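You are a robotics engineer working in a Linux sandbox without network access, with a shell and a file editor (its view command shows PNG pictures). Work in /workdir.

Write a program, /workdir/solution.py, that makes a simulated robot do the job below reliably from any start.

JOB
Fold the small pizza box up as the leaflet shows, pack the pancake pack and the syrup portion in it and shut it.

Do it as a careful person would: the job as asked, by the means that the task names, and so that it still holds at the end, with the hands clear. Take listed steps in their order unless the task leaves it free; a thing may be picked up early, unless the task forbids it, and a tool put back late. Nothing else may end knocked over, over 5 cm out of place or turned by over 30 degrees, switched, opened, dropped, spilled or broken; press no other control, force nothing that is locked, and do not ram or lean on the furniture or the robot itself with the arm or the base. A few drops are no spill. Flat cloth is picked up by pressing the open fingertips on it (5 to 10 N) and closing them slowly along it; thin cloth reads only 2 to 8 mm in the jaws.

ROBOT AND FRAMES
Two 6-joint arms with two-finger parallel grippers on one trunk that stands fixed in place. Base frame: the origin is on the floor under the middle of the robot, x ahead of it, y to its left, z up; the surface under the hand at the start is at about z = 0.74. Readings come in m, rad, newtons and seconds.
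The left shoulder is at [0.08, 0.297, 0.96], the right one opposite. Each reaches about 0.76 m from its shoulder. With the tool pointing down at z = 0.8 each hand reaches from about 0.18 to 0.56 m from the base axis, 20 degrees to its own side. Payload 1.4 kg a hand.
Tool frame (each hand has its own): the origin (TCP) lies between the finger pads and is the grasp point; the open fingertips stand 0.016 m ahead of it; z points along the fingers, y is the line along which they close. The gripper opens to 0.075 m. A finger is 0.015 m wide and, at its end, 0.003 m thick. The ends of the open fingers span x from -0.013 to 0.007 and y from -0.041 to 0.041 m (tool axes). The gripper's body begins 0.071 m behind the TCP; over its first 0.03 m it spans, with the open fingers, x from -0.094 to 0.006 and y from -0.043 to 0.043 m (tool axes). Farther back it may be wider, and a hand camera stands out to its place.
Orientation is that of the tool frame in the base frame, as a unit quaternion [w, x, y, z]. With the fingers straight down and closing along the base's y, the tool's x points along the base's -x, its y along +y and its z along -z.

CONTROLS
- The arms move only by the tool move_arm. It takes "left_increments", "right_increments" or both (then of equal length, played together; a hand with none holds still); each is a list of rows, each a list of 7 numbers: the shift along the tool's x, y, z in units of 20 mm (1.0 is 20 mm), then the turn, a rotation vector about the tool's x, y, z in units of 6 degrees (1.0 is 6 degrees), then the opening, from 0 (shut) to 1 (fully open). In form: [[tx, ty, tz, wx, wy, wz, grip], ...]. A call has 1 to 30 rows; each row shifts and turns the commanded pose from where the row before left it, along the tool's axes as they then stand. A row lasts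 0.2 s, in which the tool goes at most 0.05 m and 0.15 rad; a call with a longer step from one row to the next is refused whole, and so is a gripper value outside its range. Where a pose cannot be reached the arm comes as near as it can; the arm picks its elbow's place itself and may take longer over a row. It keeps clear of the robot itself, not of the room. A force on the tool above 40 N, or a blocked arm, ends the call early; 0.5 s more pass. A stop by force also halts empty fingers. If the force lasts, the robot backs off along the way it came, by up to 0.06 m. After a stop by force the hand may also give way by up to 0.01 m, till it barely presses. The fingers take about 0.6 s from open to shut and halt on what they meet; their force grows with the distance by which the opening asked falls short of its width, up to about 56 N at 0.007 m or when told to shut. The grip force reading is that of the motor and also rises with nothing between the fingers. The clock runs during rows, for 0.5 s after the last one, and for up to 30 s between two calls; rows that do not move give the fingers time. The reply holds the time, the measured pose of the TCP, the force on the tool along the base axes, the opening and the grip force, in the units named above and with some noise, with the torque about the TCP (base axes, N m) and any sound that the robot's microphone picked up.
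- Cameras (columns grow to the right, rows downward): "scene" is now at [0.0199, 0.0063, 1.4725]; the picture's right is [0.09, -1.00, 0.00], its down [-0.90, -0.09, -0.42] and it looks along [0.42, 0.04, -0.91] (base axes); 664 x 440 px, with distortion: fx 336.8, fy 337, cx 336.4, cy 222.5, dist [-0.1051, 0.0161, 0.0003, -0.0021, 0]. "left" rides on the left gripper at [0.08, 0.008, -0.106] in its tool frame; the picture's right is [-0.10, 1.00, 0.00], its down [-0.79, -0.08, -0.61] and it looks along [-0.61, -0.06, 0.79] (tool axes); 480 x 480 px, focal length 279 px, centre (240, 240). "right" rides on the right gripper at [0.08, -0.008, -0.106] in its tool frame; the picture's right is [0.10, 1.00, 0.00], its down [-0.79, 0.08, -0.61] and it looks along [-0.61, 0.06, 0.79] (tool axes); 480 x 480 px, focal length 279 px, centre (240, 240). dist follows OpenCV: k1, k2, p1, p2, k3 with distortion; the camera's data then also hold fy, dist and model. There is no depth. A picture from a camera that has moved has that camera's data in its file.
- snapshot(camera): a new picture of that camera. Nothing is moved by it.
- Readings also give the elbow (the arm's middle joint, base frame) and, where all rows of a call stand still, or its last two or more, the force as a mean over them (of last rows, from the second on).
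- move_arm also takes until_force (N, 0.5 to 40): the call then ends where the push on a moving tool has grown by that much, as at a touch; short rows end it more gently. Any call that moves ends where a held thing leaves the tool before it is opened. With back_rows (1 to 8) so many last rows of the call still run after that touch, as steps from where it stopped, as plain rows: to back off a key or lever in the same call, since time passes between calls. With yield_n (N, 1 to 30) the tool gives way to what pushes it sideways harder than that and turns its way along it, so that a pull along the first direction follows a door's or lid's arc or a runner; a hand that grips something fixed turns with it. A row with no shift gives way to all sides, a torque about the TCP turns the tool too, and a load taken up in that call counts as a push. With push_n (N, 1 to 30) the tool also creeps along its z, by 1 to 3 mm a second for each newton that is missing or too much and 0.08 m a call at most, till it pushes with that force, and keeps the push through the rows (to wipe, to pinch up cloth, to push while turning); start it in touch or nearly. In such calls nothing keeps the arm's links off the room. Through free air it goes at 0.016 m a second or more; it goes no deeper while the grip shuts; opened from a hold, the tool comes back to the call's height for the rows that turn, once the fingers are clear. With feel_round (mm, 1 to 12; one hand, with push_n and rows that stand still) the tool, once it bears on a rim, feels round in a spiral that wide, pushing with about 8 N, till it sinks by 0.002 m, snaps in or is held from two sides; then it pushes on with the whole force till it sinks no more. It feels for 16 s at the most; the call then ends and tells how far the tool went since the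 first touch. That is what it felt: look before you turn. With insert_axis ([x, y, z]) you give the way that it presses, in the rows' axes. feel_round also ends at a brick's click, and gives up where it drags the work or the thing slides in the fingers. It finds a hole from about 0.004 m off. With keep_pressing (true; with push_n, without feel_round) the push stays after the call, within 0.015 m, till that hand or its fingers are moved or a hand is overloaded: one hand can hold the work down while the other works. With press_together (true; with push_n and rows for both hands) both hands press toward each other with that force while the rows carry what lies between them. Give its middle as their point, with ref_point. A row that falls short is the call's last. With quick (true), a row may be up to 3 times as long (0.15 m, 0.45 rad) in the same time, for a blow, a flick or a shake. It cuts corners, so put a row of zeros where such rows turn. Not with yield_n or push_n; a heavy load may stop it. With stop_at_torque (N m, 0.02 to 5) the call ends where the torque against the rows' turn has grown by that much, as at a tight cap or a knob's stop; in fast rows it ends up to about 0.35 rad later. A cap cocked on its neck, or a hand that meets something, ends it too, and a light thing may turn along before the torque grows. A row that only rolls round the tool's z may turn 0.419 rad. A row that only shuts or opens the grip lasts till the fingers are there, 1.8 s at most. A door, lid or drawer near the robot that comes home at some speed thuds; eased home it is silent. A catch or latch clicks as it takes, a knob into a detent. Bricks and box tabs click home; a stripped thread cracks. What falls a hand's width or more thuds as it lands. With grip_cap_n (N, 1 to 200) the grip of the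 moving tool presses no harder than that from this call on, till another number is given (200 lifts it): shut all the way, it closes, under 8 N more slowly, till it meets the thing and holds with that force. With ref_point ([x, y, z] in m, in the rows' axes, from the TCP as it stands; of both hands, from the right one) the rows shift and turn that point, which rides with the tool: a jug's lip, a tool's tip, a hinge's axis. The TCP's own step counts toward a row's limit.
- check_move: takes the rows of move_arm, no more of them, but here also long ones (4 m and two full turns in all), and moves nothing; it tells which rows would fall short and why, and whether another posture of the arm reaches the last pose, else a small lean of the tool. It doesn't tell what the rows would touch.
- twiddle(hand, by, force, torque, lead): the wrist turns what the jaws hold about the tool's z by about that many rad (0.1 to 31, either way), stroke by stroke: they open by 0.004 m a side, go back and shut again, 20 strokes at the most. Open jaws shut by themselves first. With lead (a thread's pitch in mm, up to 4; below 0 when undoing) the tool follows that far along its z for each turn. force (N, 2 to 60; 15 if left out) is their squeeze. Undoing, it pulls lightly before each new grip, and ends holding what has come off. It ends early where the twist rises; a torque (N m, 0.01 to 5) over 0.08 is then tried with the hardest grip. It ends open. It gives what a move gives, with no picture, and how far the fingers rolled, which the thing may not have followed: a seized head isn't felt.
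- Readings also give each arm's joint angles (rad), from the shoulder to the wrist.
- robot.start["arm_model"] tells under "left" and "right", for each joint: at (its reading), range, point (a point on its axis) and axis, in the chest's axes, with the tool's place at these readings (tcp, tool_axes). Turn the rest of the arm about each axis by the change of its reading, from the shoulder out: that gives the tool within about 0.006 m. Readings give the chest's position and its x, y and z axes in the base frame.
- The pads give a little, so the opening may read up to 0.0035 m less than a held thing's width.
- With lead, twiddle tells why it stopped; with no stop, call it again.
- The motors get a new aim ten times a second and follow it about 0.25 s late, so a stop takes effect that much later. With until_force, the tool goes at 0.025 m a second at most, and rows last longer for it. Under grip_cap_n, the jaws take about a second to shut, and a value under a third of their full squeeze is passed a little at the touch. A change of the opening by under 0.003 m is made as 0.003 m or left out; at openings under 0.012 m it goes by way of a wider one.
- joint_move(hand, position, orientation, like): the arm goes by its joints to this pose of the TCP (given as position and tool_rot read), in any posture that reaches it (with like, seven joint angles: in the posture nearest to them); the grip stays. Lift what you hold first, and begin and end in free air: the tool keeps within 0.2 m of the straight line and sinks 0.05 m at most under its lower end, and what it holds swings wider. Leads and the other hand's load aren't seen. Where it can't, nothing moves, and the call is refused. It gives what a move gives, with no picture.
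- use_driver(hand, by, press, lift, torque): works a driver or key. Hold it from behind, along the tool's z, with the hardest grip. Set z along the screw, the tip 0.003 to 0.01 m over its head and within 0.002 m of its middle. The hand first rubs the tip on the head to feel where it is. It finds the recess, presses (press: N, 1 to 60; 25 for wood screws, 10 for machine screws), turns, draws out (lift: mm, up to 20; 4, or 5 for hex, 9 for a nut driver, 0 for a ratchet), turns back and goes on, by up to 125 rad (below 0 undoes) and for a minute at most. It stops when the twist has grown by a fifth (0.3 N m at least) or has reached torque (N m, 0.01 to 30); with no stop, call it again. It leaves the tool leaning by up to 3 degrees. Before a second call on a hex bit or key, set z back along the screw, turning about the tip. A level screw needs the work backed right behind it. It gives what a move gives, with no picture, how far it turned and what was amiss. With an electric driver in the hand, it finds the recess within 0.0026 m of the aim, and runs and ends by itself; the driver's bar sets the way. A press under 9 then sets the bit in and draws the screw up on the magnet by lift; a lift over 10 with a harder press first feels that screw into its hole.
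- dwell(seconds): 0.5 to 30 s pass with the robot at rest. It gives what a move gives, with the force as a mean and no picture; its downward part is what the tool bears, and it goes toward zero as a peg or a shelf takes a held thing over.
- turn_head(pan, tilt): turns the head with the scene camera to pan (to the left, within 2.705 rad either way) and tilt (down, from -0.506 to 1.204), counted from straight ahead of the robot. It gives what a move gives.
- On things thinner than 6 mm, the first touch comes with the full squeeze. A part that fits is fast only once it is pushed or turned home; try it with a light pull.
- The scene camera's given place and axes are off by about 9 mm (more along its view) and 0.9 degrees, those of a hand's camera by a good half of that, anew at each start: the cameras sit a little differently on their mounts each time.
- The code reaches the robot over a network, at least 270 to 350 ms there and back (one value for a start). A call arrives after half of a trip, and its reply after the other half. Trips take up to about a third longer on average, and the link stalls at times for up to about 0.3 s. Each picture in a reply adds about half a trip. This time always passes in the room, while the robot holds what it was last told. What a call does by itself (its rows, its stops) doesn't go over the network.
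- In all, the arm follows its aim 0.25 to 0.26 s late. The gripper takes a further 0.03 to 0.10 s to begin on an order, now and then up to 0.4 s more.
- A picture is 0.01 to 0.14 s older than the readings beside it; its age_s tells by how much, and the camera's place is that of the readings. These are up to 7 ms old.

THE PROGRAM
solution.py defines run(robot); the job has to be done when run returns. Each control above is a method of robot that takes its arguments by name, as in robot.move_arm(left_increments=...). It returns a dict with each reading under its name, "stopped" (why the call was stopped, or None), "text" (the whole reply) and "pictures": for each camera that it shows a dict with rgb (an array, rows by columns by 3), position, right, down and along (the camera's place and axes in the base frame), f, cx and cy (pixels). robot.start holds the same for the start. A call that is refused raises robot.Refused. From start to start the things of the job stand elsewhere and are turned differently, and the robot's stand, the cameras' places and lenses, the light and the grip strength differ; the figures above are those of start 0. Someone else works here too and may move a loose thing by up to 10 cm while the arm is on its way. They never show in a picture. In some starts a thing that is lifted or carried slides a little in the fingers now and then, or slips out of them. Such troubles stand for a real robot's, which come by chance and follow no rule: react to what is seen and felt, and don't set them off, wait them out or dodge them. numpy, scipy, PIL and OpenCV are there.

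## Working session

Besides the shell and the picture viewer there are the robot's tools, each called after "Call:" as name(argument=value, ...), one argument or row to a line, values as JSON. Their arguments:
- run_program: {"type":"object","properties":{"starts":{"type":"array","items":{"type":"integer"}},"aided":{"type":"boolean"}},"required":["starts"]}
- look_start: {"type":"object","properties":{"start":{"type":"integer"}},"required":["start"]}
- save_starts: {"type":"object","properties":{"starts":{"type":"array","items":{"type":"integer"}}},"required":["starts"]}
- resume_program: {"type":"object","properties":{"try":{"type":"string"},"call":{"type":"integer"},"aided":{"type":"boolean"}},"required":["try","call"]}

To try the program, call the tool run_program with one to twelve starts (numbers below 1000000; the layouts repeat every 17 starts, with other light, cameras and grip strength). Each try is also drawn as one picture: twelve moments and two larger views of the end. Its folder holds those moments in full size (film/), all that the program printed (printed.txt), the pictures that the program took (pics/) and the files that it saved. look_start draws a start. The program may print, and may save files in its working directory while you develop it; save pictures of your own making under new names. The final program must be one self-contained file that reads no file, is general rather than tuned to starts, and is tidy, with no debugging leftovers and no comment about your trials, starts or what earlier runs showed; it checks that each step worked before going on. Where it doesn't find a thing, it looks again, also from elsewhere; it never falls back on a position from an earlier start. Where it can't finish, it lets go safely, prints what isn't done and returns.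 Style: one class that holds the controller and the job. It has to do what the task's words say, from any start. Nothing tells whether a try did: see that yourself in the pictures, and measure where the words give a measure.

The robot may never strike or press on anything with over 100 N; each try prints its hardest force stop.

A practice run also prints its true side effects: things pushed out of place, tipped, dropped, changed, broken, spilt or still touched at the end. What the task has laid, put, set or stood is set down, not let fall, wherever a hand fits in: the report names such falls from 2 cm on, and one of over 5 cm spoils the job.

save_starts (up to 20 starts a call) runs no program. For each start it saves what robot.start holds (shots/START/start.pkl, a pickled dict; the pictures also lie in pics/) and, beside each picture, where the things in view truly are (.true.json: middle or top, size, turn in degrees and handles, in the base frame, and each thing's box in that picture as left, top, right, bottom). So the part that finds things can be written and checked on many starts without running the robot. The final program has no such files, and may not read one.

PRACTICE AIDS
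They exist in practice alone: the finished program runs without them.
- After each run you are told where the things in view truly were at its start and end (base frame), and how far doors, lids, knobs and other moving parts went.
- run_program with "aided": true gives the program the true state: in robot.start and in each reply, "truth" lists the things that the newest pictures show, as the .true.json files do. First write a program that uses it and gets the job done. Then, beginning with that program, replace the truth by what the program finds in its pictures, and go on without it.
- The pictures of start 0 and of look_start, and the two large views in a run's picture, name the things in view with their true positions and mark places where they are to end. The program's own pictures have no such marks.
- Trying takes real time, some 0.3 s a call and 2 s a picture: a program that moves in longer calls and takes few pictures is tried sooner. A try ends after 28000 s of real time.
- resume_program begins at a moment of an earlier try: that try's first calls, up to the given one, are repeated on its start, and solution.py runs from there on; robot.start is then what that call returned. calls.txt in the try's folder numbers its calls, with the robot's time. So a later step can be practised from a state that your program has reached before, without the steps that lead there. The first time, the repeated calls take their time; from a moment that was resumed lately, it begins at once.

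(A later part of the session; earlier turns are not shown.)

```bash
cd /workdir; cat > solution.py <<'EOF'
import numpy as np, pickle, time
from scipy.spatial.transform import Rotation as Rot
def q2R(q): return Rot.from_quat([q[1],q[2],q[3],q[0]]).as_matrix()
def R2q(R):
    q=Rot.from_matrix(R).as_quat(); return [q[3],q[0],q[1],q[2]]
def rows(p0,R0,p1,R1,g,v=0.04,w=0.14):
    rv=Rot.from_matrix(R0.T@R1).as_rotvec()
    n=int(max(1,np.ceil(np.linalg.norm(p1-p0)/v),np.ceil(np.linalg.norm(rv)/w)))
    out=[];R=R0
    for i in range(n):
        out.append(list(R.T@(p1-p0)/n/0.02)+list(rv/n/np.radians(6))+[g]); R=R@Rot.from_rotvec(rv/n).as_matrix()
    return out
def down(yaw,pitch=0):
    return Rot.from_euler('z',yaw,degrees=True).as_matrix()@Rot.from_euler('y',-pitch,degrees=True).as_matrix()@np.diag([-1.,1,-1])
def run(robot):
    s=robot.start
    print(s.keys()); print(s.get('truth'))
    P={h:(np.array(s[h+'_position']),q2R(s[h+'_tool_rot'])) for h in ['left','right']}
    def go(h,p,R,g=1.0):
        t=time.time()
        r=robot.move_arm(**{h+'_increments':rows(*P[h],np.array(p),R,g)}); P[h]=(np.array(p),R)
        print('cmd',h,p,R2q(R),'real',time.time()-t); print(r['text']); print(list(r.keys()),list(r['pictures'].keys()))
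        return r
    go('left',[0.45,0.12,0.90],down(0,35))
    r=robot.snapshot(camera='left'); print(r['text'],r.keys())
    go('left',[0.56,0.12,0.88],down(0,35))
    r=robot.snapshot(camera='left')
    go('left',[0.33,0.17,0.86],down(0,-20),0.0)
    r=robot.snapshot(camera='left')
    go('left',[0.33,0.35,0.95],down(0,0),0.0)
    go('right',[0.40,-0.06,0.88],down(20,-20),0.0)
    r=robot.snapshot(camera='right')
    r=robot.snapshot(camera='scene')
    print(r.get('truth'))
    print(robot.check_move(left_increments=[[0,0,5,0,0,0,1],[0,0,0,0,15,0,1]]))
EOF
```

```text
(no output)
```

Call:
run_program(
  starts=[15],
  aided=true,
)

```text
start 15: the program ran to its end; ended at 15 s after 11 calls; force stops 0; side effects: none; picture: runs/002_start15/film.png
truly, at the start (base frame, m): small pizza box middle [0.366, 0.077, 0.741], turned -177.0 degrees; pancake pack middle [0.451, 0.386, 0.751], turned 76.0 degrees; small pizza box inside top [0.366, 0.075, 0.743], turned -177.0 degrees; syrup portion middle [0.339, -0.407, 0.749], turned 131.0 degrees; small pizza box lid flap middle [0.384, -0.244, 0.741], turned to 0.0 degrees (shut 90.0, open 0.0); small pizza box right lid wing middle [0.282, -0.151, 0.741], turned to 0.0 degrees (shut 90.0, open 0.0); small pizza box inner wall middle [0.356, 0.246, 0.741], turned to -0.0 degrees (shut 90.0, open 0.0); small pizza box wall top middle [0.358, 0.218, 0.741], turned to -0.0 degrees (shut 90.0, open 0.0); small pizza box lid middle [0.378, -0.142, 0.741], turned to 0.0 degrees (shut 90.0, open 0.0); small pizza box right front ear middle [0.252, 0.183, 0.741], turned to -0.0 degrees (shut 90.0, open 0.0); small pizza box front wall middle [0.359, 0.189, 0.741], turned to -0.0 degrees (shut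 90.0, open 0.0); small pizza box left lid wing middle [0.475, -0.14, 0.741], turned to 0.0 degrees (shut 90.0, open 0.0)
truly, at the end (base frame, m): small pizza box middle [0.366, 0.077, 0.741], turned -177.0 degrees; pancake pack middle [0.451, 0.386, 0.751], turned 76.0 degrees; small pizza box inside top [0.366, 0.075, 0.743], turned -177.0 degrees; syrup portion middle [0.339, -0.407, 0.749], turned 131.0 degrees; small pizza box lid middle [0.378, -0.142, 0.741], turned to 0.0 degrees (shut 90.0, open 0.0); small pizza box back wall middle [0.372, -0.035, 0.741], turned to -0.0 degrees (shut 90.0, open 0.0); small pizza box right lid wing middle [0.282, -0.151, 0.741], turned to 0.0 degrees (shut 90.0, open 0.0); small pizza box left lid wing middle [0.475, -0.14, 0.741], turned to 0.0 degrees (shut 90.0, open 0.0); small pizza box lid flap middle [0.384, -0.244, 0.741], turned to 0.0 degrees (shut 90.0, open 0.0); small pizza box right back ear middle [0.265, -0.041, 0.741], turned to 0.0 degrees (shut 90.0, open 0.0); small pizza box left back ear middle [0.479, -0.029, 0.741], turned to 0.0 degrees (shut 90.0, open 0.0); small pizza box inner wall middle [0.356, 0.246, 0.741], turned to -0.0 degrees (shut 90.0, open 0.0); small pizza box wall top middle [0.358, 0.218, 0.741], turned to -0.0 degrees (shut 90.0, open 0.0); small pizza box front wall middle [0.359, 0.189, 0.741], turned to -0.0 degrees (shut 90.0, open 0.0); small pizza box right side middle [0.259, 0.071, 0.741], turned to -0.0 degrees (shut 90.0, open 0.0); small pizza box left side middle [0.473, 0.083, 0.741], turned to -0.0 degrees (shut 90.0, open 0.0)
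truly, parts that move: small pizza box lid flap turns from 90 (shut) to 0 (open) degrees: 0 at the start, 0 to 0 on the way, 0 at the end; small pizza box right lid wing turns from 90 (shut) to 0 (open) degrees: 0 at the start, 0 to 0 on the way, 0 at the end; small pizza box inner wall turns from 90 (shut) to 0 (open) degrees: -0 at the start, -0 to -0 on the way, -0 at the end; small pizza box wall top turns from 90 (shut) to 0 (open) degrees: -0 at the start, -0 to -0 on the way, -0 at the end; small pizza box lid turns from 90 (shut) to 0 (open) degrees: 0 at the start, 0 to 0 on the way, 0 at the end; small pizza box right front ear turns from 90 (shut) to 0 (open) degrees: -0 at the start, -0 to -0 on the way, -0 at the end; small pizza box front wall turns from 90 (shut) to 0 (open) degrees: -0 at the start, -0 to -0 on the way, -0 at the end; small pizza box left lid wing turns from 90 (shut) to 0 (open) degrees: 0 at the start, 0 to 0 on the way, 0 at the end
mall pizza box lid', 'centre': [0.378, -0.142, 0.741], 'moves': 'turns', 'axis': [-1.0, -0.06, 0.0], 'pivot': [0.373, -0.061, 0.741], 'now': 0.0, 'shut_open': [90.0, 0.0]}, {'name': 'small pizza box back wall', 'centre': [0.372, -0.035, 0.741], 'moves': 'turns', 'axis': [-1.0, -0.06, 0.0], 'pivot': [0.371, -0.01, 0.741], 'now': -0.0, 'shut_open': [90.0, 0.0]}, {'name': 'small pizza box right lid wing', 'centre': [0.282, -0.151, 0.741], 'handles': [[0.267, -0.164, 0.741]], 'moves': 'turns', 'axis': [-0.06, 1.0, 0.0], 'pivot': [0.301, -0.147, 0.741], 'now': 0.0, 'shut_open': [90.0, 0.0]}, {'name': 'small pizza box left lid wing', 'centre': [0.475, -0.14, 0.741], 'handles': [[0.491, -0.151, 0.741]], 'moves': 'turns', 'axis': [0.06, -1.0, 0.0], 'pivot': [0.455, -0.138, 0.741], 'now': 0.0, 'shut_open': [90.0, 0.0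]}, {'name': 'small pizza box lid flap', 'centre': [0.384, -0.244, 0.741], 'handles': [[0.385, -0.258, 0.741]], 'moves': 'turns', 'axis': [-1.0, -0.06, 0.0], 'pivot': [0.383, -0.223, 0.741], 'now': 0.0, 'shut_open': [90.0, 0.0]}, {'name': 'small pizza box right back ear', 'centre': [0.265, -0.041, 0.741], 'handles': [[0.271, -0.063, 0.741]], 'moves': 'turns', 'axis': [-1.0, -0.06, 0.0], 'pivot': [0.263, -0.012, 0.741], 'now': 0.0, 'shut_open': [90.0, 0.0]}, {'name': 'small pizza box left back ear', 'centre': [0.479, -0.029, 0.741], 'handles': [[0.47, -0.051, 0.741]], 'moves': 'turns', 'axis': [-1.0, -0.06, 0.0], 'pivot': [0.478, 0.0, 0.741], 'now': 0.0, 'shut_open': [90.0, 0.0]}, {'name': 'small pizza box inner wall', 'centre': [0.356, 0.246, 0.741], 'handles': [[0.355, 0.263, 0.741]], 'moves': 'turns', 'axis': [1.0, 0.06, 0.0], 'pivot': [0.357, 0.221, 0.741], 'now': -0.0, 'shut_open': [90.0, 0.0]}, {'name': 'small pizza box wall top', 'centre': [0.358, 0.218, 0.741], 'moves': 'turns', 'axis': [1.0, 0.06, 0.0], 'pivot': [0.358, 0.214, 0.741], 'now': -0.0, 'shut_open': [90.0, 0.0]}, {'name': 'small pizza box front wall', 'centre': [0.359, 0.189, 0.741], 'moves': 'turns', 'axis': [1.0, 0.06, 0.0], 'pivot': [0.361, 0.163, 0.741], 'now': -0.0, 'shut_open': [90.0, 0.0]}, {'name': 'small pizza box right side', 'centre': [0.259, 0.071, 0.741], 'moves': 'turns', 'axis': [-0.06, 1.0, 0.0], 'pivot': [0.284, 0.072, 0.741], 'now': -0.0, 'shut_open': [90.0, 0.0]}, {'name': 'small pizza box left side', 'centre': [0.473, 0.083, 0.741], 'moves': 'turns', 'axis': [0.06, -1.0, 0.0], 'pivot': [0.447, 0.081, 0.741], 'now': -0.0, 'shut_open': [90.0, 0.0]}], 'pictures': {}}
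```

```bash
cd /workdir; ls -R runs/002_start15 | head -60; cut -c1-600 runs/002_start15/printed.txt; cat runs/002_start15/calls.txt | cut -c1-300
```

```text
runs/002_start15:
calls.txt
film
film.png
pics
printed.txt
solution.py

runs/002_start15/film:
00_0s.png
01_0s.png
02_5s.png
03_5s.png
04_5s.png
05_11s.png
06_11s.png
07_14s.png
08_14s.png
09_14s.png
10_15s.png
11_15s.png

runs/002_start15/pics:
000_left.json
000_left.png
000_right.json
000_right.png
000_scene.json
000_scene.png
002_left.json
002_left.png
004_left.json
004_left.png
007_left.json
007_left.png
011_right.json
011_right.png
012_scene.json
012_scene.png
dict_keys(['stopped', 'text', 'time_s', 'left_position', 'left_tool_rot', 'left_ft_force', 'left_moment', 'left_grip_width', 'left_finger_force', 'left_joint angles', 'left_elbow', 'right_position', 'right_tool_rot', 'right_ft_force', 'right_moment', 'right_grip_width', 'right_finger_force', 'right_joint angles', 'right_elbow', 'chest position', 'chest axes', 'head pan, tilt', 'truth', 'pictures', 'arm_model'])
[{'name': 'small pizza box', 'centre': [0.366, 0.077, 0.741], 'size': [0.163, 0.173, 0.003], 'yaw': -177.0, 'tilt': 0, 'foot_top_z': [0.74, 0.743]}, {'name': 'pancake pack', 'centre': [0.451, 0.386, 0.751], 'size': [0.115, 0.052, 0.022], 'yaw': 76.0, 'tilt': 0, 'foot_top_z': [0.74, 0.762]}, {'name': 'small pizza box inside', 'top': [0.366, 0.075, 0.743], 'size': [0.136, 0.136], 'yaw': -177.0}, {'name': 'syrup portion', 'centre': [0.339, -0.407, 0.749], 'size': [0.048, 0.048, 0.018], 'yaw': 131.0, 'tilt': 0, 'foot_top_z': [0.74, 0.758]}, {'name': 'small pizza box lid flap', 'centre': [0.384, -0
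cmd left [0.45, 0.12, 0.9] [np.float64(0.3007057995042731), np.float64(0.0), np.float64(0.9537169507482269), np.float64(0.0)] real 0.9213535785675049
time_s: 2.9
left_position: [0.447, 0.1218, 0.9007]
left_tool_rot: [0.298, -0.001, 0.955, 0.001]
left_ft_force: [-1.4, 0.9, -0.8]
left_moment: [0.0, 0.01, -0.04]
left_grip_width: 0.075
left_finger_force: 0.0
left_joint angles: [0.497, 0.302, 0.0, 1.857, 0.436, 1.848, 0.422]
left_elbow: [0.1468, 0.2529, 1.2121]
right_position: [0.2777, -0.4389, 0.9753]
right_tool_rot: [0.0, 0.003, 1.0, -0.008]
right_ft_force: [0.3, -0.4, -0.3]
right_moment: [0.05, 0.0, 0.03]
right_grip_width: 0.075
right_finger_force: 0.0
right_joint angles: [-0.482, 0.086, 0.0, 1.756, 1.293, 1.585, -0.473]
right_elbow: [0.0981, -0.32, 1.2231]
left joints allow a turn about the tool's z of: [2.618, -1.571]
chest position: [-0.0002, -0.0001, 0.9601]
chest axes: [[1.0, 0.0, 0.0], [0.0, 1.0, 0.0], [0.0, 0.0, 1.0]]
head pan, tilt: [0.131, 1.122]
['stopped', 'text', 'time_s', 'left_position', 'left_tool_rot', 'left_ft_force', 'left_moment', 'left_grip_width', 'left_finger_force', 'left_joint angles', 'left_elbow', 'right_position', 'right_tool_rot', 'right_ft_force', 'right_moment', 'right_grip_width', 'right_finger_force', 'right_joint angles', 'right_elbow', "left joints allow a turn about the tool's z of", 'chest position', 'chest axes', 'head pan, tilt', 'truth', 'pictures'] []
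taken dict_keys(['stopped', 'text', 'taken', 'truth', 'pictures'])
cmd left [0.56, 0.12, 0.88] [np.float64(0.3007057995042731), np.float64(0.0), np.float64(0.9537169507482269), np.float64(0.0)] real 0.46593737602233887
time_s: 5.0
left_position: [0.5603, 0.1201, 0.8814]
left_tool_rot: [0.302, -0.003, 0.953, 0.0]
left_ft_force: [-2.6, 1.1, -1.2]
left_moment: [0.0, -0.03, 0.02]
left_grip_width: 0.075
left_finger_force: 0.0
left_joint angles: [0.387, 0.7, 0.0, 1.34, 0.524, 1.792, 0.328]
left_elbow: [0.236, 0.2281, 1.1621]
right_position: [0.2777, -0.4389, 0.9753]
right_tool_rot: [0.0, 0.003, 1.0, -0.008]
right_ft_force: [0.0, 0.1, -0.1]
right_moment: [-0.03, 0.01, -0.02]
right_grip_width: 0.075
right_finger_force: 0.0
right_joint angles: [-0.482, 0.086, 0.0, 1.756, 1.293, 1.585, -0.473]
right_elbow: [0.0981, -0.32, 1.2231]
left joints allow a turn about the tool's z of: [2.443, -1.745]
chest position: [-0.0002, -0.0001, 0.9601]
chest axes: [[1.0, 0.0, 0.0], [0.0, 1.0, 0.0], [0.0, 0.0, 1.0]]
head pan, tilt: [0.131, 1.122]
['stopped', 'text', 'time_s', 'left_position', 'left_tool_rot', 'left_ft_force', 'left_moment', 'left_grip_width', 'left_finger_force', 'left_joint angles', 'left_elbow', 'right_position', 'right_tool_rot', 'right_ft_force', 'right_moment', 'right_grip_width', 'right_finger_force', 'right_joint angles', 'right_elbow', "left joints allow a turn about the tool's z of", 'chest position', 'chest axes', 'head pan, tilt', 'truth', 'pictures'] []
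cmd left [0.33, 0.17, 0.86] [np.float64(-0.17364817766693033), np.float64(0.0), np.float64(0.9848077530122081), np.float64(0.0)] real 0.9963862895965576
time_s: 7.8
left_position: [0.3322, 0.1697, 0.8598]
left_tool_rot: [-0.172, 0.0, 0.985, 0.0]
left_ft_force: [1.9, -1.5, -0.5]
left_moment: [0.05, -0.01, -0.02]
left_grip_width: 0.0
left_finger_force: 41.0
left_joint angles: [0.339, 0.665, 0.0, 1.538, 1.267, 1.457, 0.319]
left_elbow: [0.233, 0.239, 1.168]
right_position: [0.2777, -0.4389, 0.9753]
right_tool_rot: [0.0, 0.003, 1.0, -0.008]
right_ft_force: [0.5, -1.2, 0.2]
right_moment: [-0.02, 0.0, -0.02]
right_grip_width: 0.075
right_finger_force: 0.1
right_joint angles: [-0.482, 0.086, 0.0, 1.756, 1.293, 1.585, -0.473]
right_elbow: [0.0981, -0.32, 1.2231]
left joints allow a turn about the tool's z of: [2.443, -1.745]
chest position: [-0.0002, -0.0001, 0.9601]
chest axes: [[1.0, 0.0, 0.0], [0.0, 1.0, 0.0], [0.0, 0.0, 1.0]]
head pan, tilt: [0.131, 1.122]
['stopped', 'text', 'time_s', 'left_position', 'left_tool_rot', 'left_ft_force', 'left_moment', 'left_grip_width', 'left_finger_force', 'left_joint angles', 'left_elbow', 'right_position', 'right_tool_rot', 'right_ft_force', 'right_moment', 'right_grip_width', 'right_finger_force', 'right_joint angles', 'right_elbow', "left joints allow a turn about the tool's z of", 'chest position', 'chest axes', 'head pan, tilt', 'truth', 'pictures'] []
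cmd left [0.33, 0.35, 0.95] [np.float64(0.0), np.float64(0.0), np.float64(1.0), np.float64(0.0)] real 0.8001646995544434
time_s: 10.6
left_position: [0.3288, 0.3495, 0.9476]
left_tool_rot: [-0.004, -0.002, 1.0, 0.004]
left_ft_force: [0.5, -0.3, -0.4]
left_moment: [0.0, -0.02, 0.02]
left_grip_width: 0.0
left_finger_force: 41.9
left_joint angles: [-0.154, 0.183, 0.0, 1.754, 1.211, 1.58, -0.148]
left_elbow: [0.1269, 0.31, 1.2202]
right_position: [0.2777, -0.4389, 0.9753]
right_tool_rot: [0.0, 0.003, 1.0, -0.008]
right_ft_force: [0.0, 0.1, -0.1]
right_moment: [0.0, 0.03, 0.0]
right_grip_width: 0.075
right_finger_force: 0.0
right_joint angles: [-0.482, 0.086, 0.0, 1.756, 1.293, 1.585, -0.473]
right_elbow: [0.0981, -0.32, 1.2231]
left joints allow a turn about the tool's z of: [1.92, -2.269]
chest position: [-0.0002, -0.0001, 0.9601]
chest axes: [[1.0, 0.0, 0.0], [0.0, 1.0, 0.0], [0.0, 0.0, 1.0]]
head pan, tilt: [0.131, 1.122]
['stopped', 'text', 'time_s', 'left_position', 'left_tool_rot', 'left_ft_force', 'left_moment', 'left_grip_width', 'left_finger_force', 'left_joint angles', 'left_elbow', 'right_position', 'right_tool_rot', 'right_ft_force', 'right_moment', 'right_grip_width', 'right_finger_force', 'right_joint angles', 'right_elbow', "left joints allow a turn about the tool's z of", 'chest position', 'chest axes', 'head pan, tilt', 'truth', 'pictures'] []
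cmd right [0.4, -0.06, 0.88] [np.float64(-0.17101007166283433), np.float64(-0.17101007166283433), np.float64(0.9698463103929542), np.float64(-0.030153689607045796)] real 1.109142780303955
time_s: 13.4
left_position: [0.329, 0.3495, 0.9475]
left_tool_rot: [-0.003, -0.003, 1.0, 0.004]
left_ft_force: [0.3, 0.8, -0.7]
left_moment: [0.02, -0.01, 0.02]
left_grip_width: 0.0
left_finger_force: 41.3
left_joint angles: [-0.152, 0.183, 0.0, 1.754, 1.21, 1.58, -0.148]
left_elbow: [0.1269, 0.31, 1.2202]
right_position: [0.3794, -0.1283, 0.9001]
right_tool_rot: [-0.133, -0.144, 0.98, -0.024]
right_ft_force: [0.3, 0.0, -0.2]
right_moment: [0.0, -0.01, 0.02]
right_grip_width: 0.0
right_finger_force: 44.6
right_joint angles: [0.457, 0.838, 0.0, 1.04, 1.532, 1.536, 0.162]
right_elbow: [0.254, -0.205, 1.1371]
right hand out of reach, approached as far as the arm can: row 10 (row 10: joint 4 at its end (1 is at the shoulder); short by 0.037 m and 0.052 rad)
right joints allow a turn about the tool's z of: [1.92, -2.269]
chest position: [-0.0002, -0.0001, 0.9601]
chest axes: [[1.0, 0.0001, 0.0], [-0.0001, 1.0, 0.0], [0.0, 0.0, 1.0]]
head pan, tilt: [0.131, 1.122]
['stopped', 'text', 'time_s', 'left_position', 'left_tool_rot', 'left_ft_force', 'left_moment', 'left_grip_width', 'left_finger_force', 'left_joint angles', 'left_elbow', 'right_position', 'right_tool_rot', 'right_ft_force', 'right_moment', 'right_grip_width', 'right_finger_force', 'right_joint angles', 'right_elbow', 'right hand out of reach, approached as far as the arm can', "right joints allow a turn about the tool's z of", 'chest position', 'chest axes', 'head pan, tilt', 'truth', 'pictures'] []
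[{'name': 'small pizza box', 'centre': [0.366, 0.077, 0.741], 'size': [0.163, 0.173, 0.003], 'yaw': -177.0, 'tilt': 0, 'foot_top_z': [0.74, 0.743]}, {'name': 'pancake pack', 'centre': [0.451, 0.386, 0.751], 'size': [0.115, 0.052, 0.022], 'yaw': 76.0, 'tilt': 0, 'foot_top_z': [0.74, 0.762]}, {'name': 'small pizza box inside', 'top': [0.366, 0.075, 0.743], 'size': [0.136, 0.136], 'yaw': -177.0}, {'name': 'syrup portion', 'centre': [0.339, -0.407, 0.749], 'size': [0.048, 0.048, 0.018], 'yaw': 131.0, 'tilt': 0, 'foot_top_z': [0.74, 0.758]}, {'name': 'small pizza box lid', 'centre': [0.378, -0.142,
{'stopped': None, 'text': 'left hand would fall short: row 2 (row 2: joint 4 at its end (1 is at the shoulder); short by 0.002 m and 0.908 rad; no clear posture reaches the last pose from here)', 'left hand would fall short': 'row 2 (row 2: joint 4 at its end (1 is at the shoulder); short by 0.002 m and 0.908 rad; no clear posture reaches the last pose from here)', 'truth': [{'name': 'small pizza box', 'centre': [0.366, 0.077, 0.741], 'size': [0.163, 0.173, 0.003], 'yaw': -177.0, 'tilt': 0, 'foot_top_z': [0.74, 0.743]}, {'name': 'pancake pack', 'centre': [0.451, 0.386, 0.751], 'size': [0.115, 
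1 2.9 s move_arm
2 3.3 s snapshot
3 5.0 s move_arm
4 5.3 s snapshot
5 7.8 s move_arm
6 8.1 s snapshot
7 10.6 s move_arm
8 13.4 s move_arm
9 13.8 s snapshot
10 14.3 s snapshot
11 14.9 s check_move
```

View /workdir/runs/002_start15/film.png

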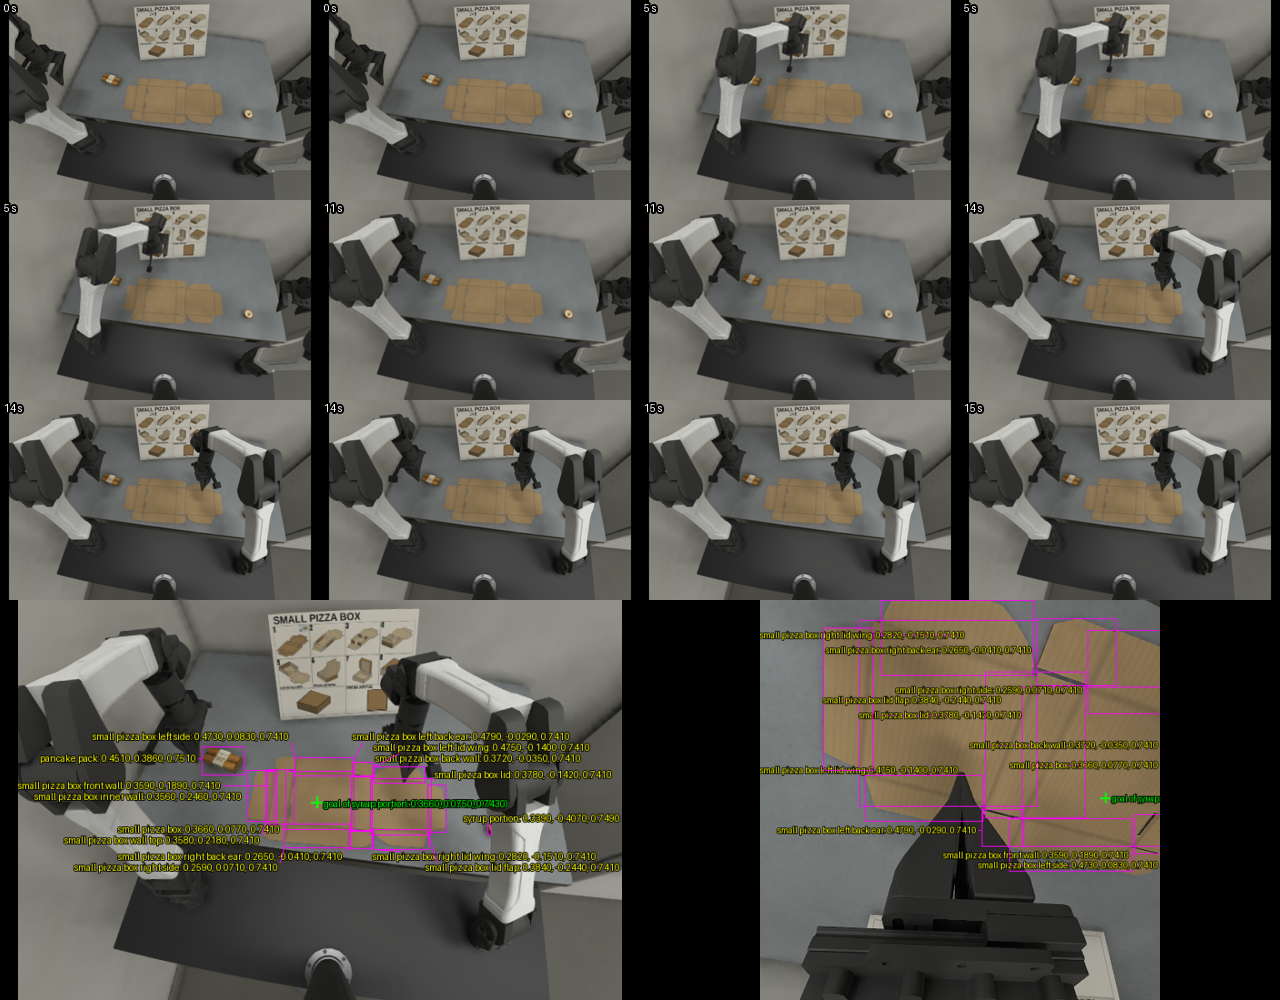

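```bash
cd /workdir; python3 -c "
from PIL import Image
d='runs/002_start15/pics/'
W=Image.new('RGB',(1920,1920))
for k,n in enumerate(['002_left','004_left','007_left','011_right']):
    im=Image.open(d+n+'.png')
    if k<2: im=im.rotate(180)
    W.paste(im.resize((960,960),Image.LANCZOS),((k%2)*960,(k//2)*960))
W.save('tmp/a.png')"
```

```text
(no output)
```

View /workdir/tmp/a.png

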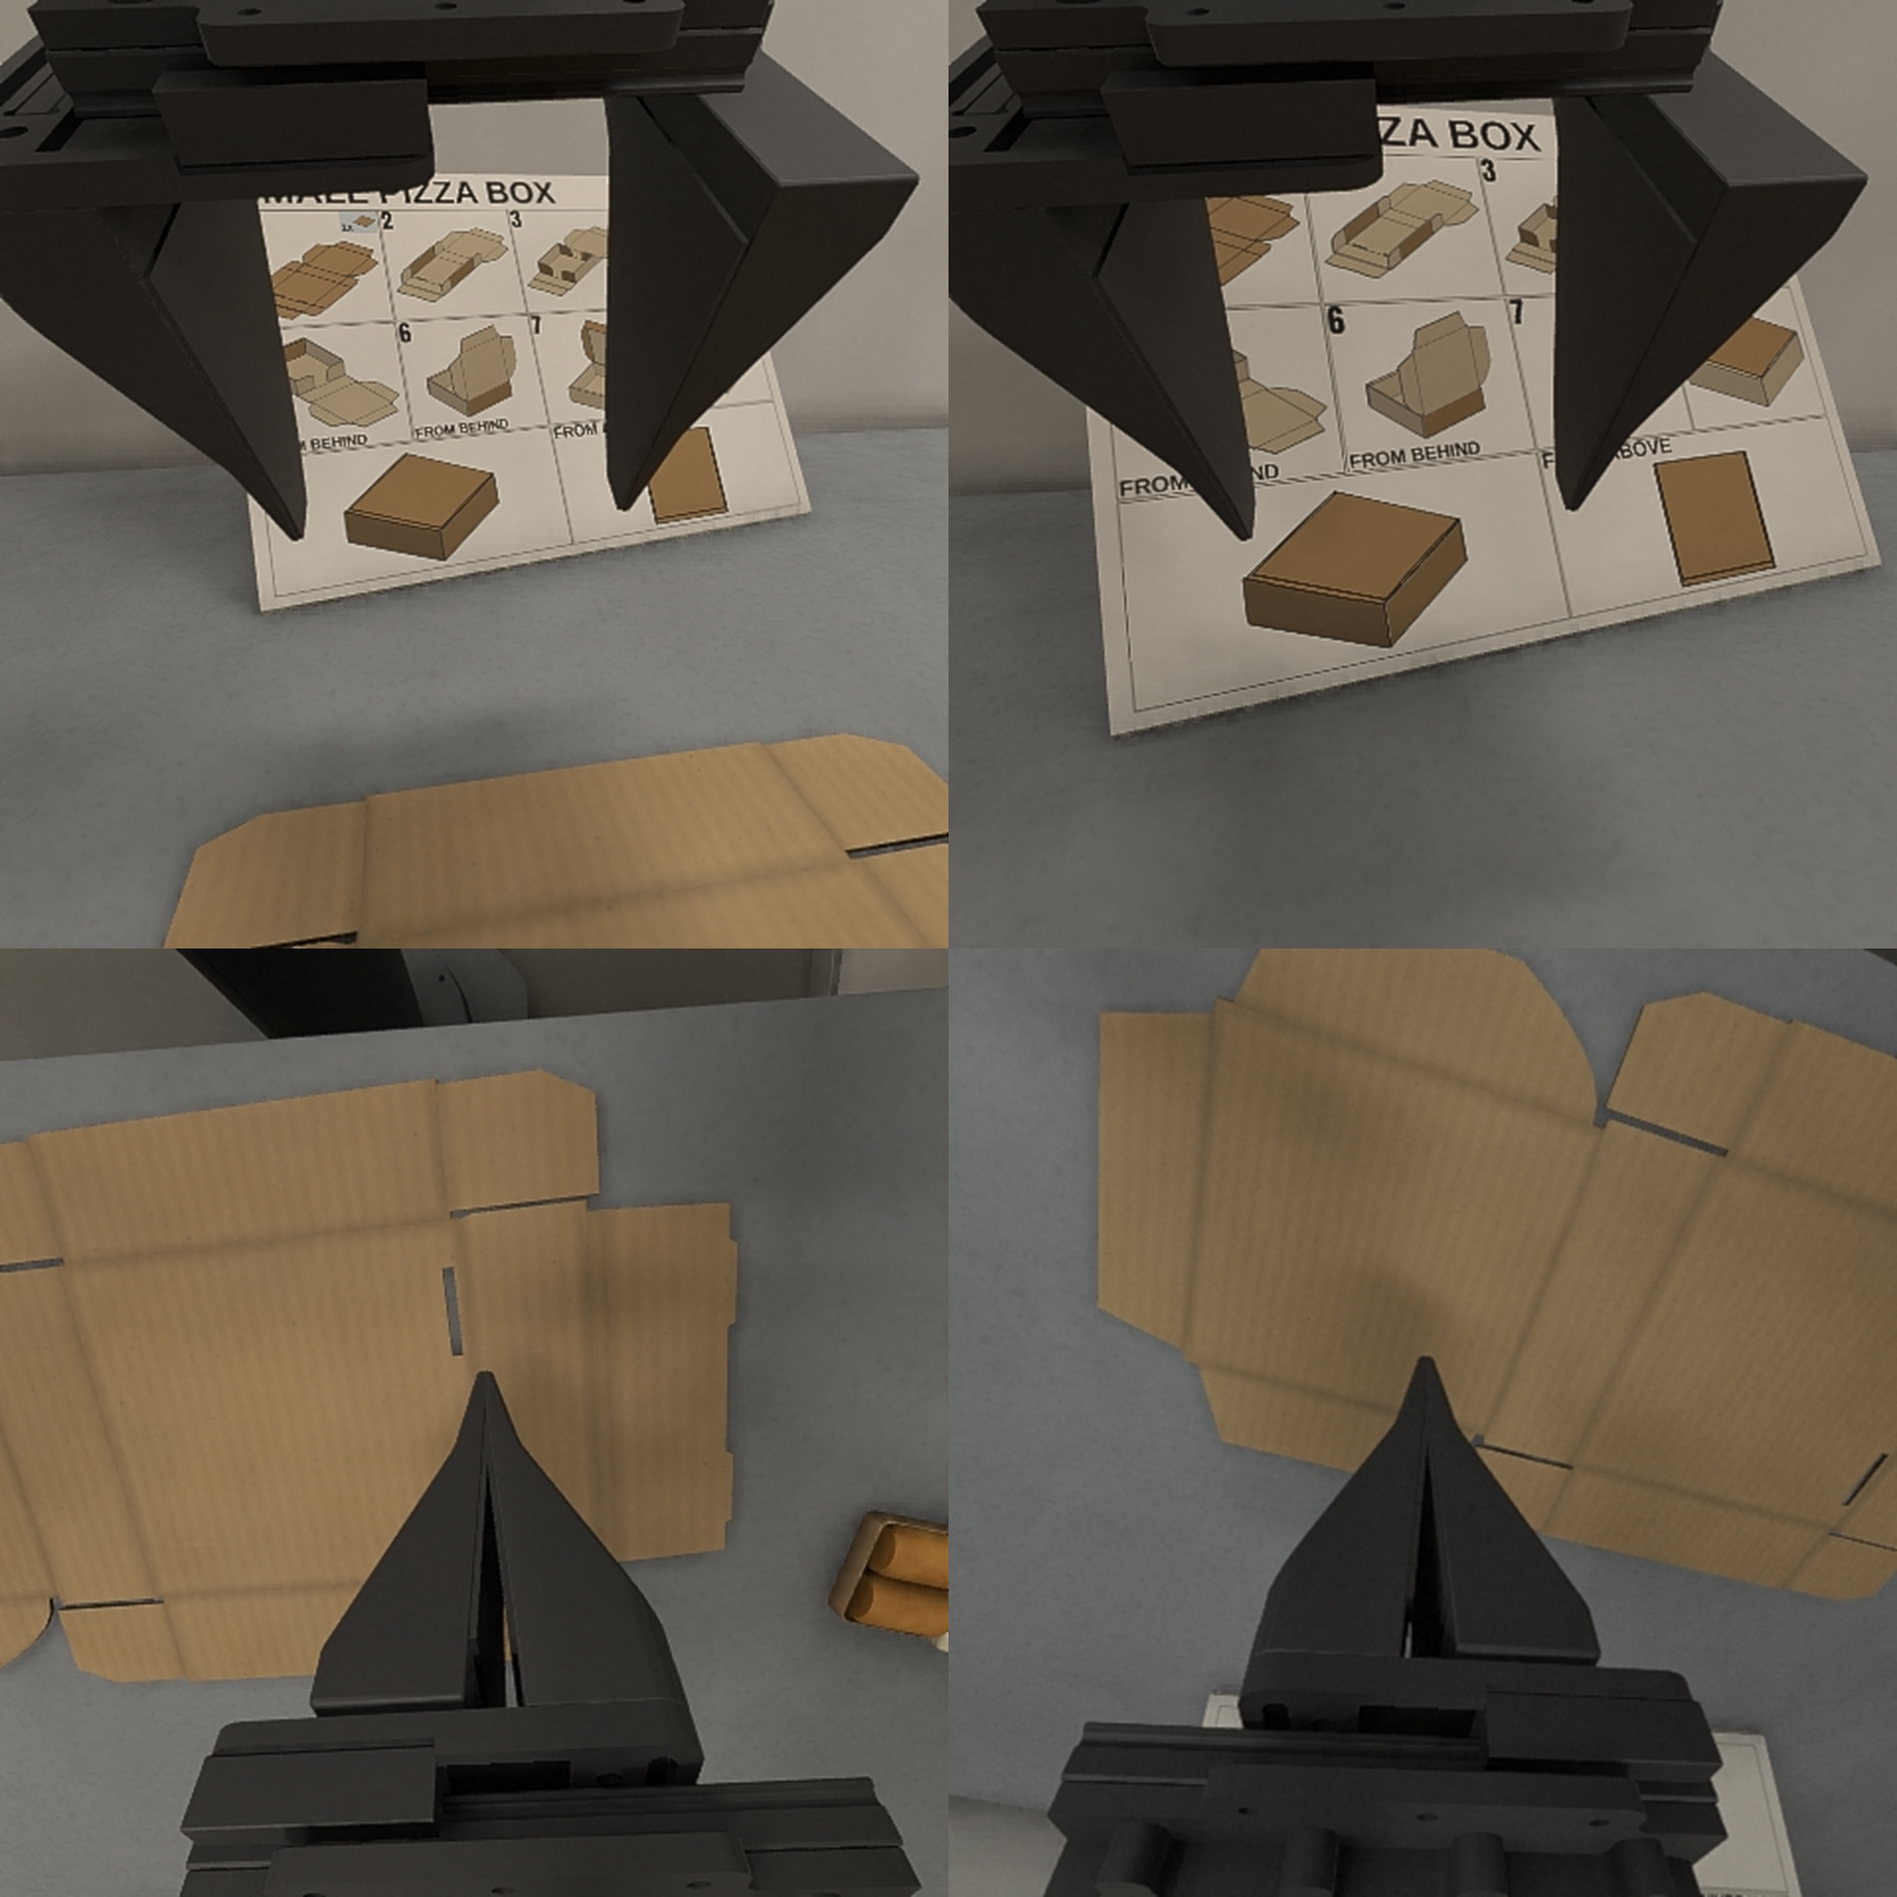

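```bash
cd /workdir; mkdir -p dev; cat > dev/rect.py <<'EOF'
import numpy as np, cv2, json, sys
def load(p):
    c=json.load(open(p+'.json')); im=cv2.imread(p+'.png'); return im,c
K=np.array([[279,0,239.5],[0,279,239.5],[0,0,1.]])
def rectify(p,pts,out):
    im,c=load(p)
    P=np.array([[*a,0.003] for a,b in pts]); U=np.array([b for a,b in pts],float)
    ok,rv,tv=cv2.solvePnP(P,U,K,None,flags=cv2.SOLVEPNP_IPPE); rv,tv=cv2.solvePnPRefineLM(P,U,K,None,rv,tv)
    print(cv2.projectPoints(P,rv,tv,K,None)[0][:,0]-U)
    s=3000
    xs=np.arange(-0.15,0.15,1/s); ys=np.arange(-0.22,0.37,1/s)
    Y,X=np.meshgrid(ys,xs)
    uv=cv2.projectPoints(np.stack([X,Y,0*X+0.003],-1).reshape(-1,3),rv,tv,K,None)[0].reshape(*X.shape,2).astype(np.float32)
    r=cv2.remap(im,uv[...,0],uv[...,1],cv2.INTER_CUBIC)
    for y in np.arange(-0.22,0.37,0.02):
        u=int(round((y+0.22)*s)); cv2.line(r,(u,0),(u,10),(0,0,255)); cv2.putText(r,'%d'%round(y*1000),(u-12,22),0,0.35,(0,255,255))
    for x in np.arange(-0.14,0.15,0.02):
        u=int(round((x+0.15)*s)); cv2.line(r,(0,u),(10,u),(0,0,255)); cv2.putText(r,'%d'%round(x*1000),(12,u+4),0,0.35,(0,255,255))
    cv2.imwrite(out,r); return rv,tv
f=lambda x,y:((x%960)/2-0.25,(y%960)/2-0.25)
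rectify('runs/002_start15/pics/007_left',[((0.1325,-0.0832),f(441,1093)),((0.1325,0.0832),f(28,1150)),((0.0815,0.0865),f(64,1280)),((0.0815,-0.0865),f(460,1232)),((-0.0815,0.0865),f(163,1617)),((0.0815,-0.1375),f(594,1215)),((-0.1325,0.0832),f(187,1701))],'tmp/r1.png')
rectify('runs/002_start15/pics/011_right',[((0.1325,0.0832),f(1815,1033)),((0.0815,0.0865),f(1746,1168)),((-0.0815,0.0865),f(1590,1483)),((0.0772,0.3007),f(1232,1011)),((-0.0772,0.3007),f(1198,1377)),((-0.0815,-0.0865),f(1851,1551))],'tmp/r2.png')
cv2.imwrite('tmp/a.png',np.vstack([cv2.imread('tmp/r1.png'),cv2.imread('tmp/r2.png')]))
EOF
python3 dev/rect.py
```

```text
[[-0.91877347 -1.15948961]
 [ 1.40555191 -0.45767696]
 [-1.23039557  0.55677097]
 [ 1.70816189  0.23754234]
 [-1.65293539 -0.21588695]
 [-0.98934912  0.95512889]
 [ 1.77119755  0.16365239]]
[[ 1.12793449  0.3822517 ]
 [-2.41865986  1.73562668]
 [-0.38763301 -0.24332554]
 [ 0.15844045 -1.09838825]
 [-0.03036618  0.16841817]
 [ 1.85410182 -1.22500584]]
```

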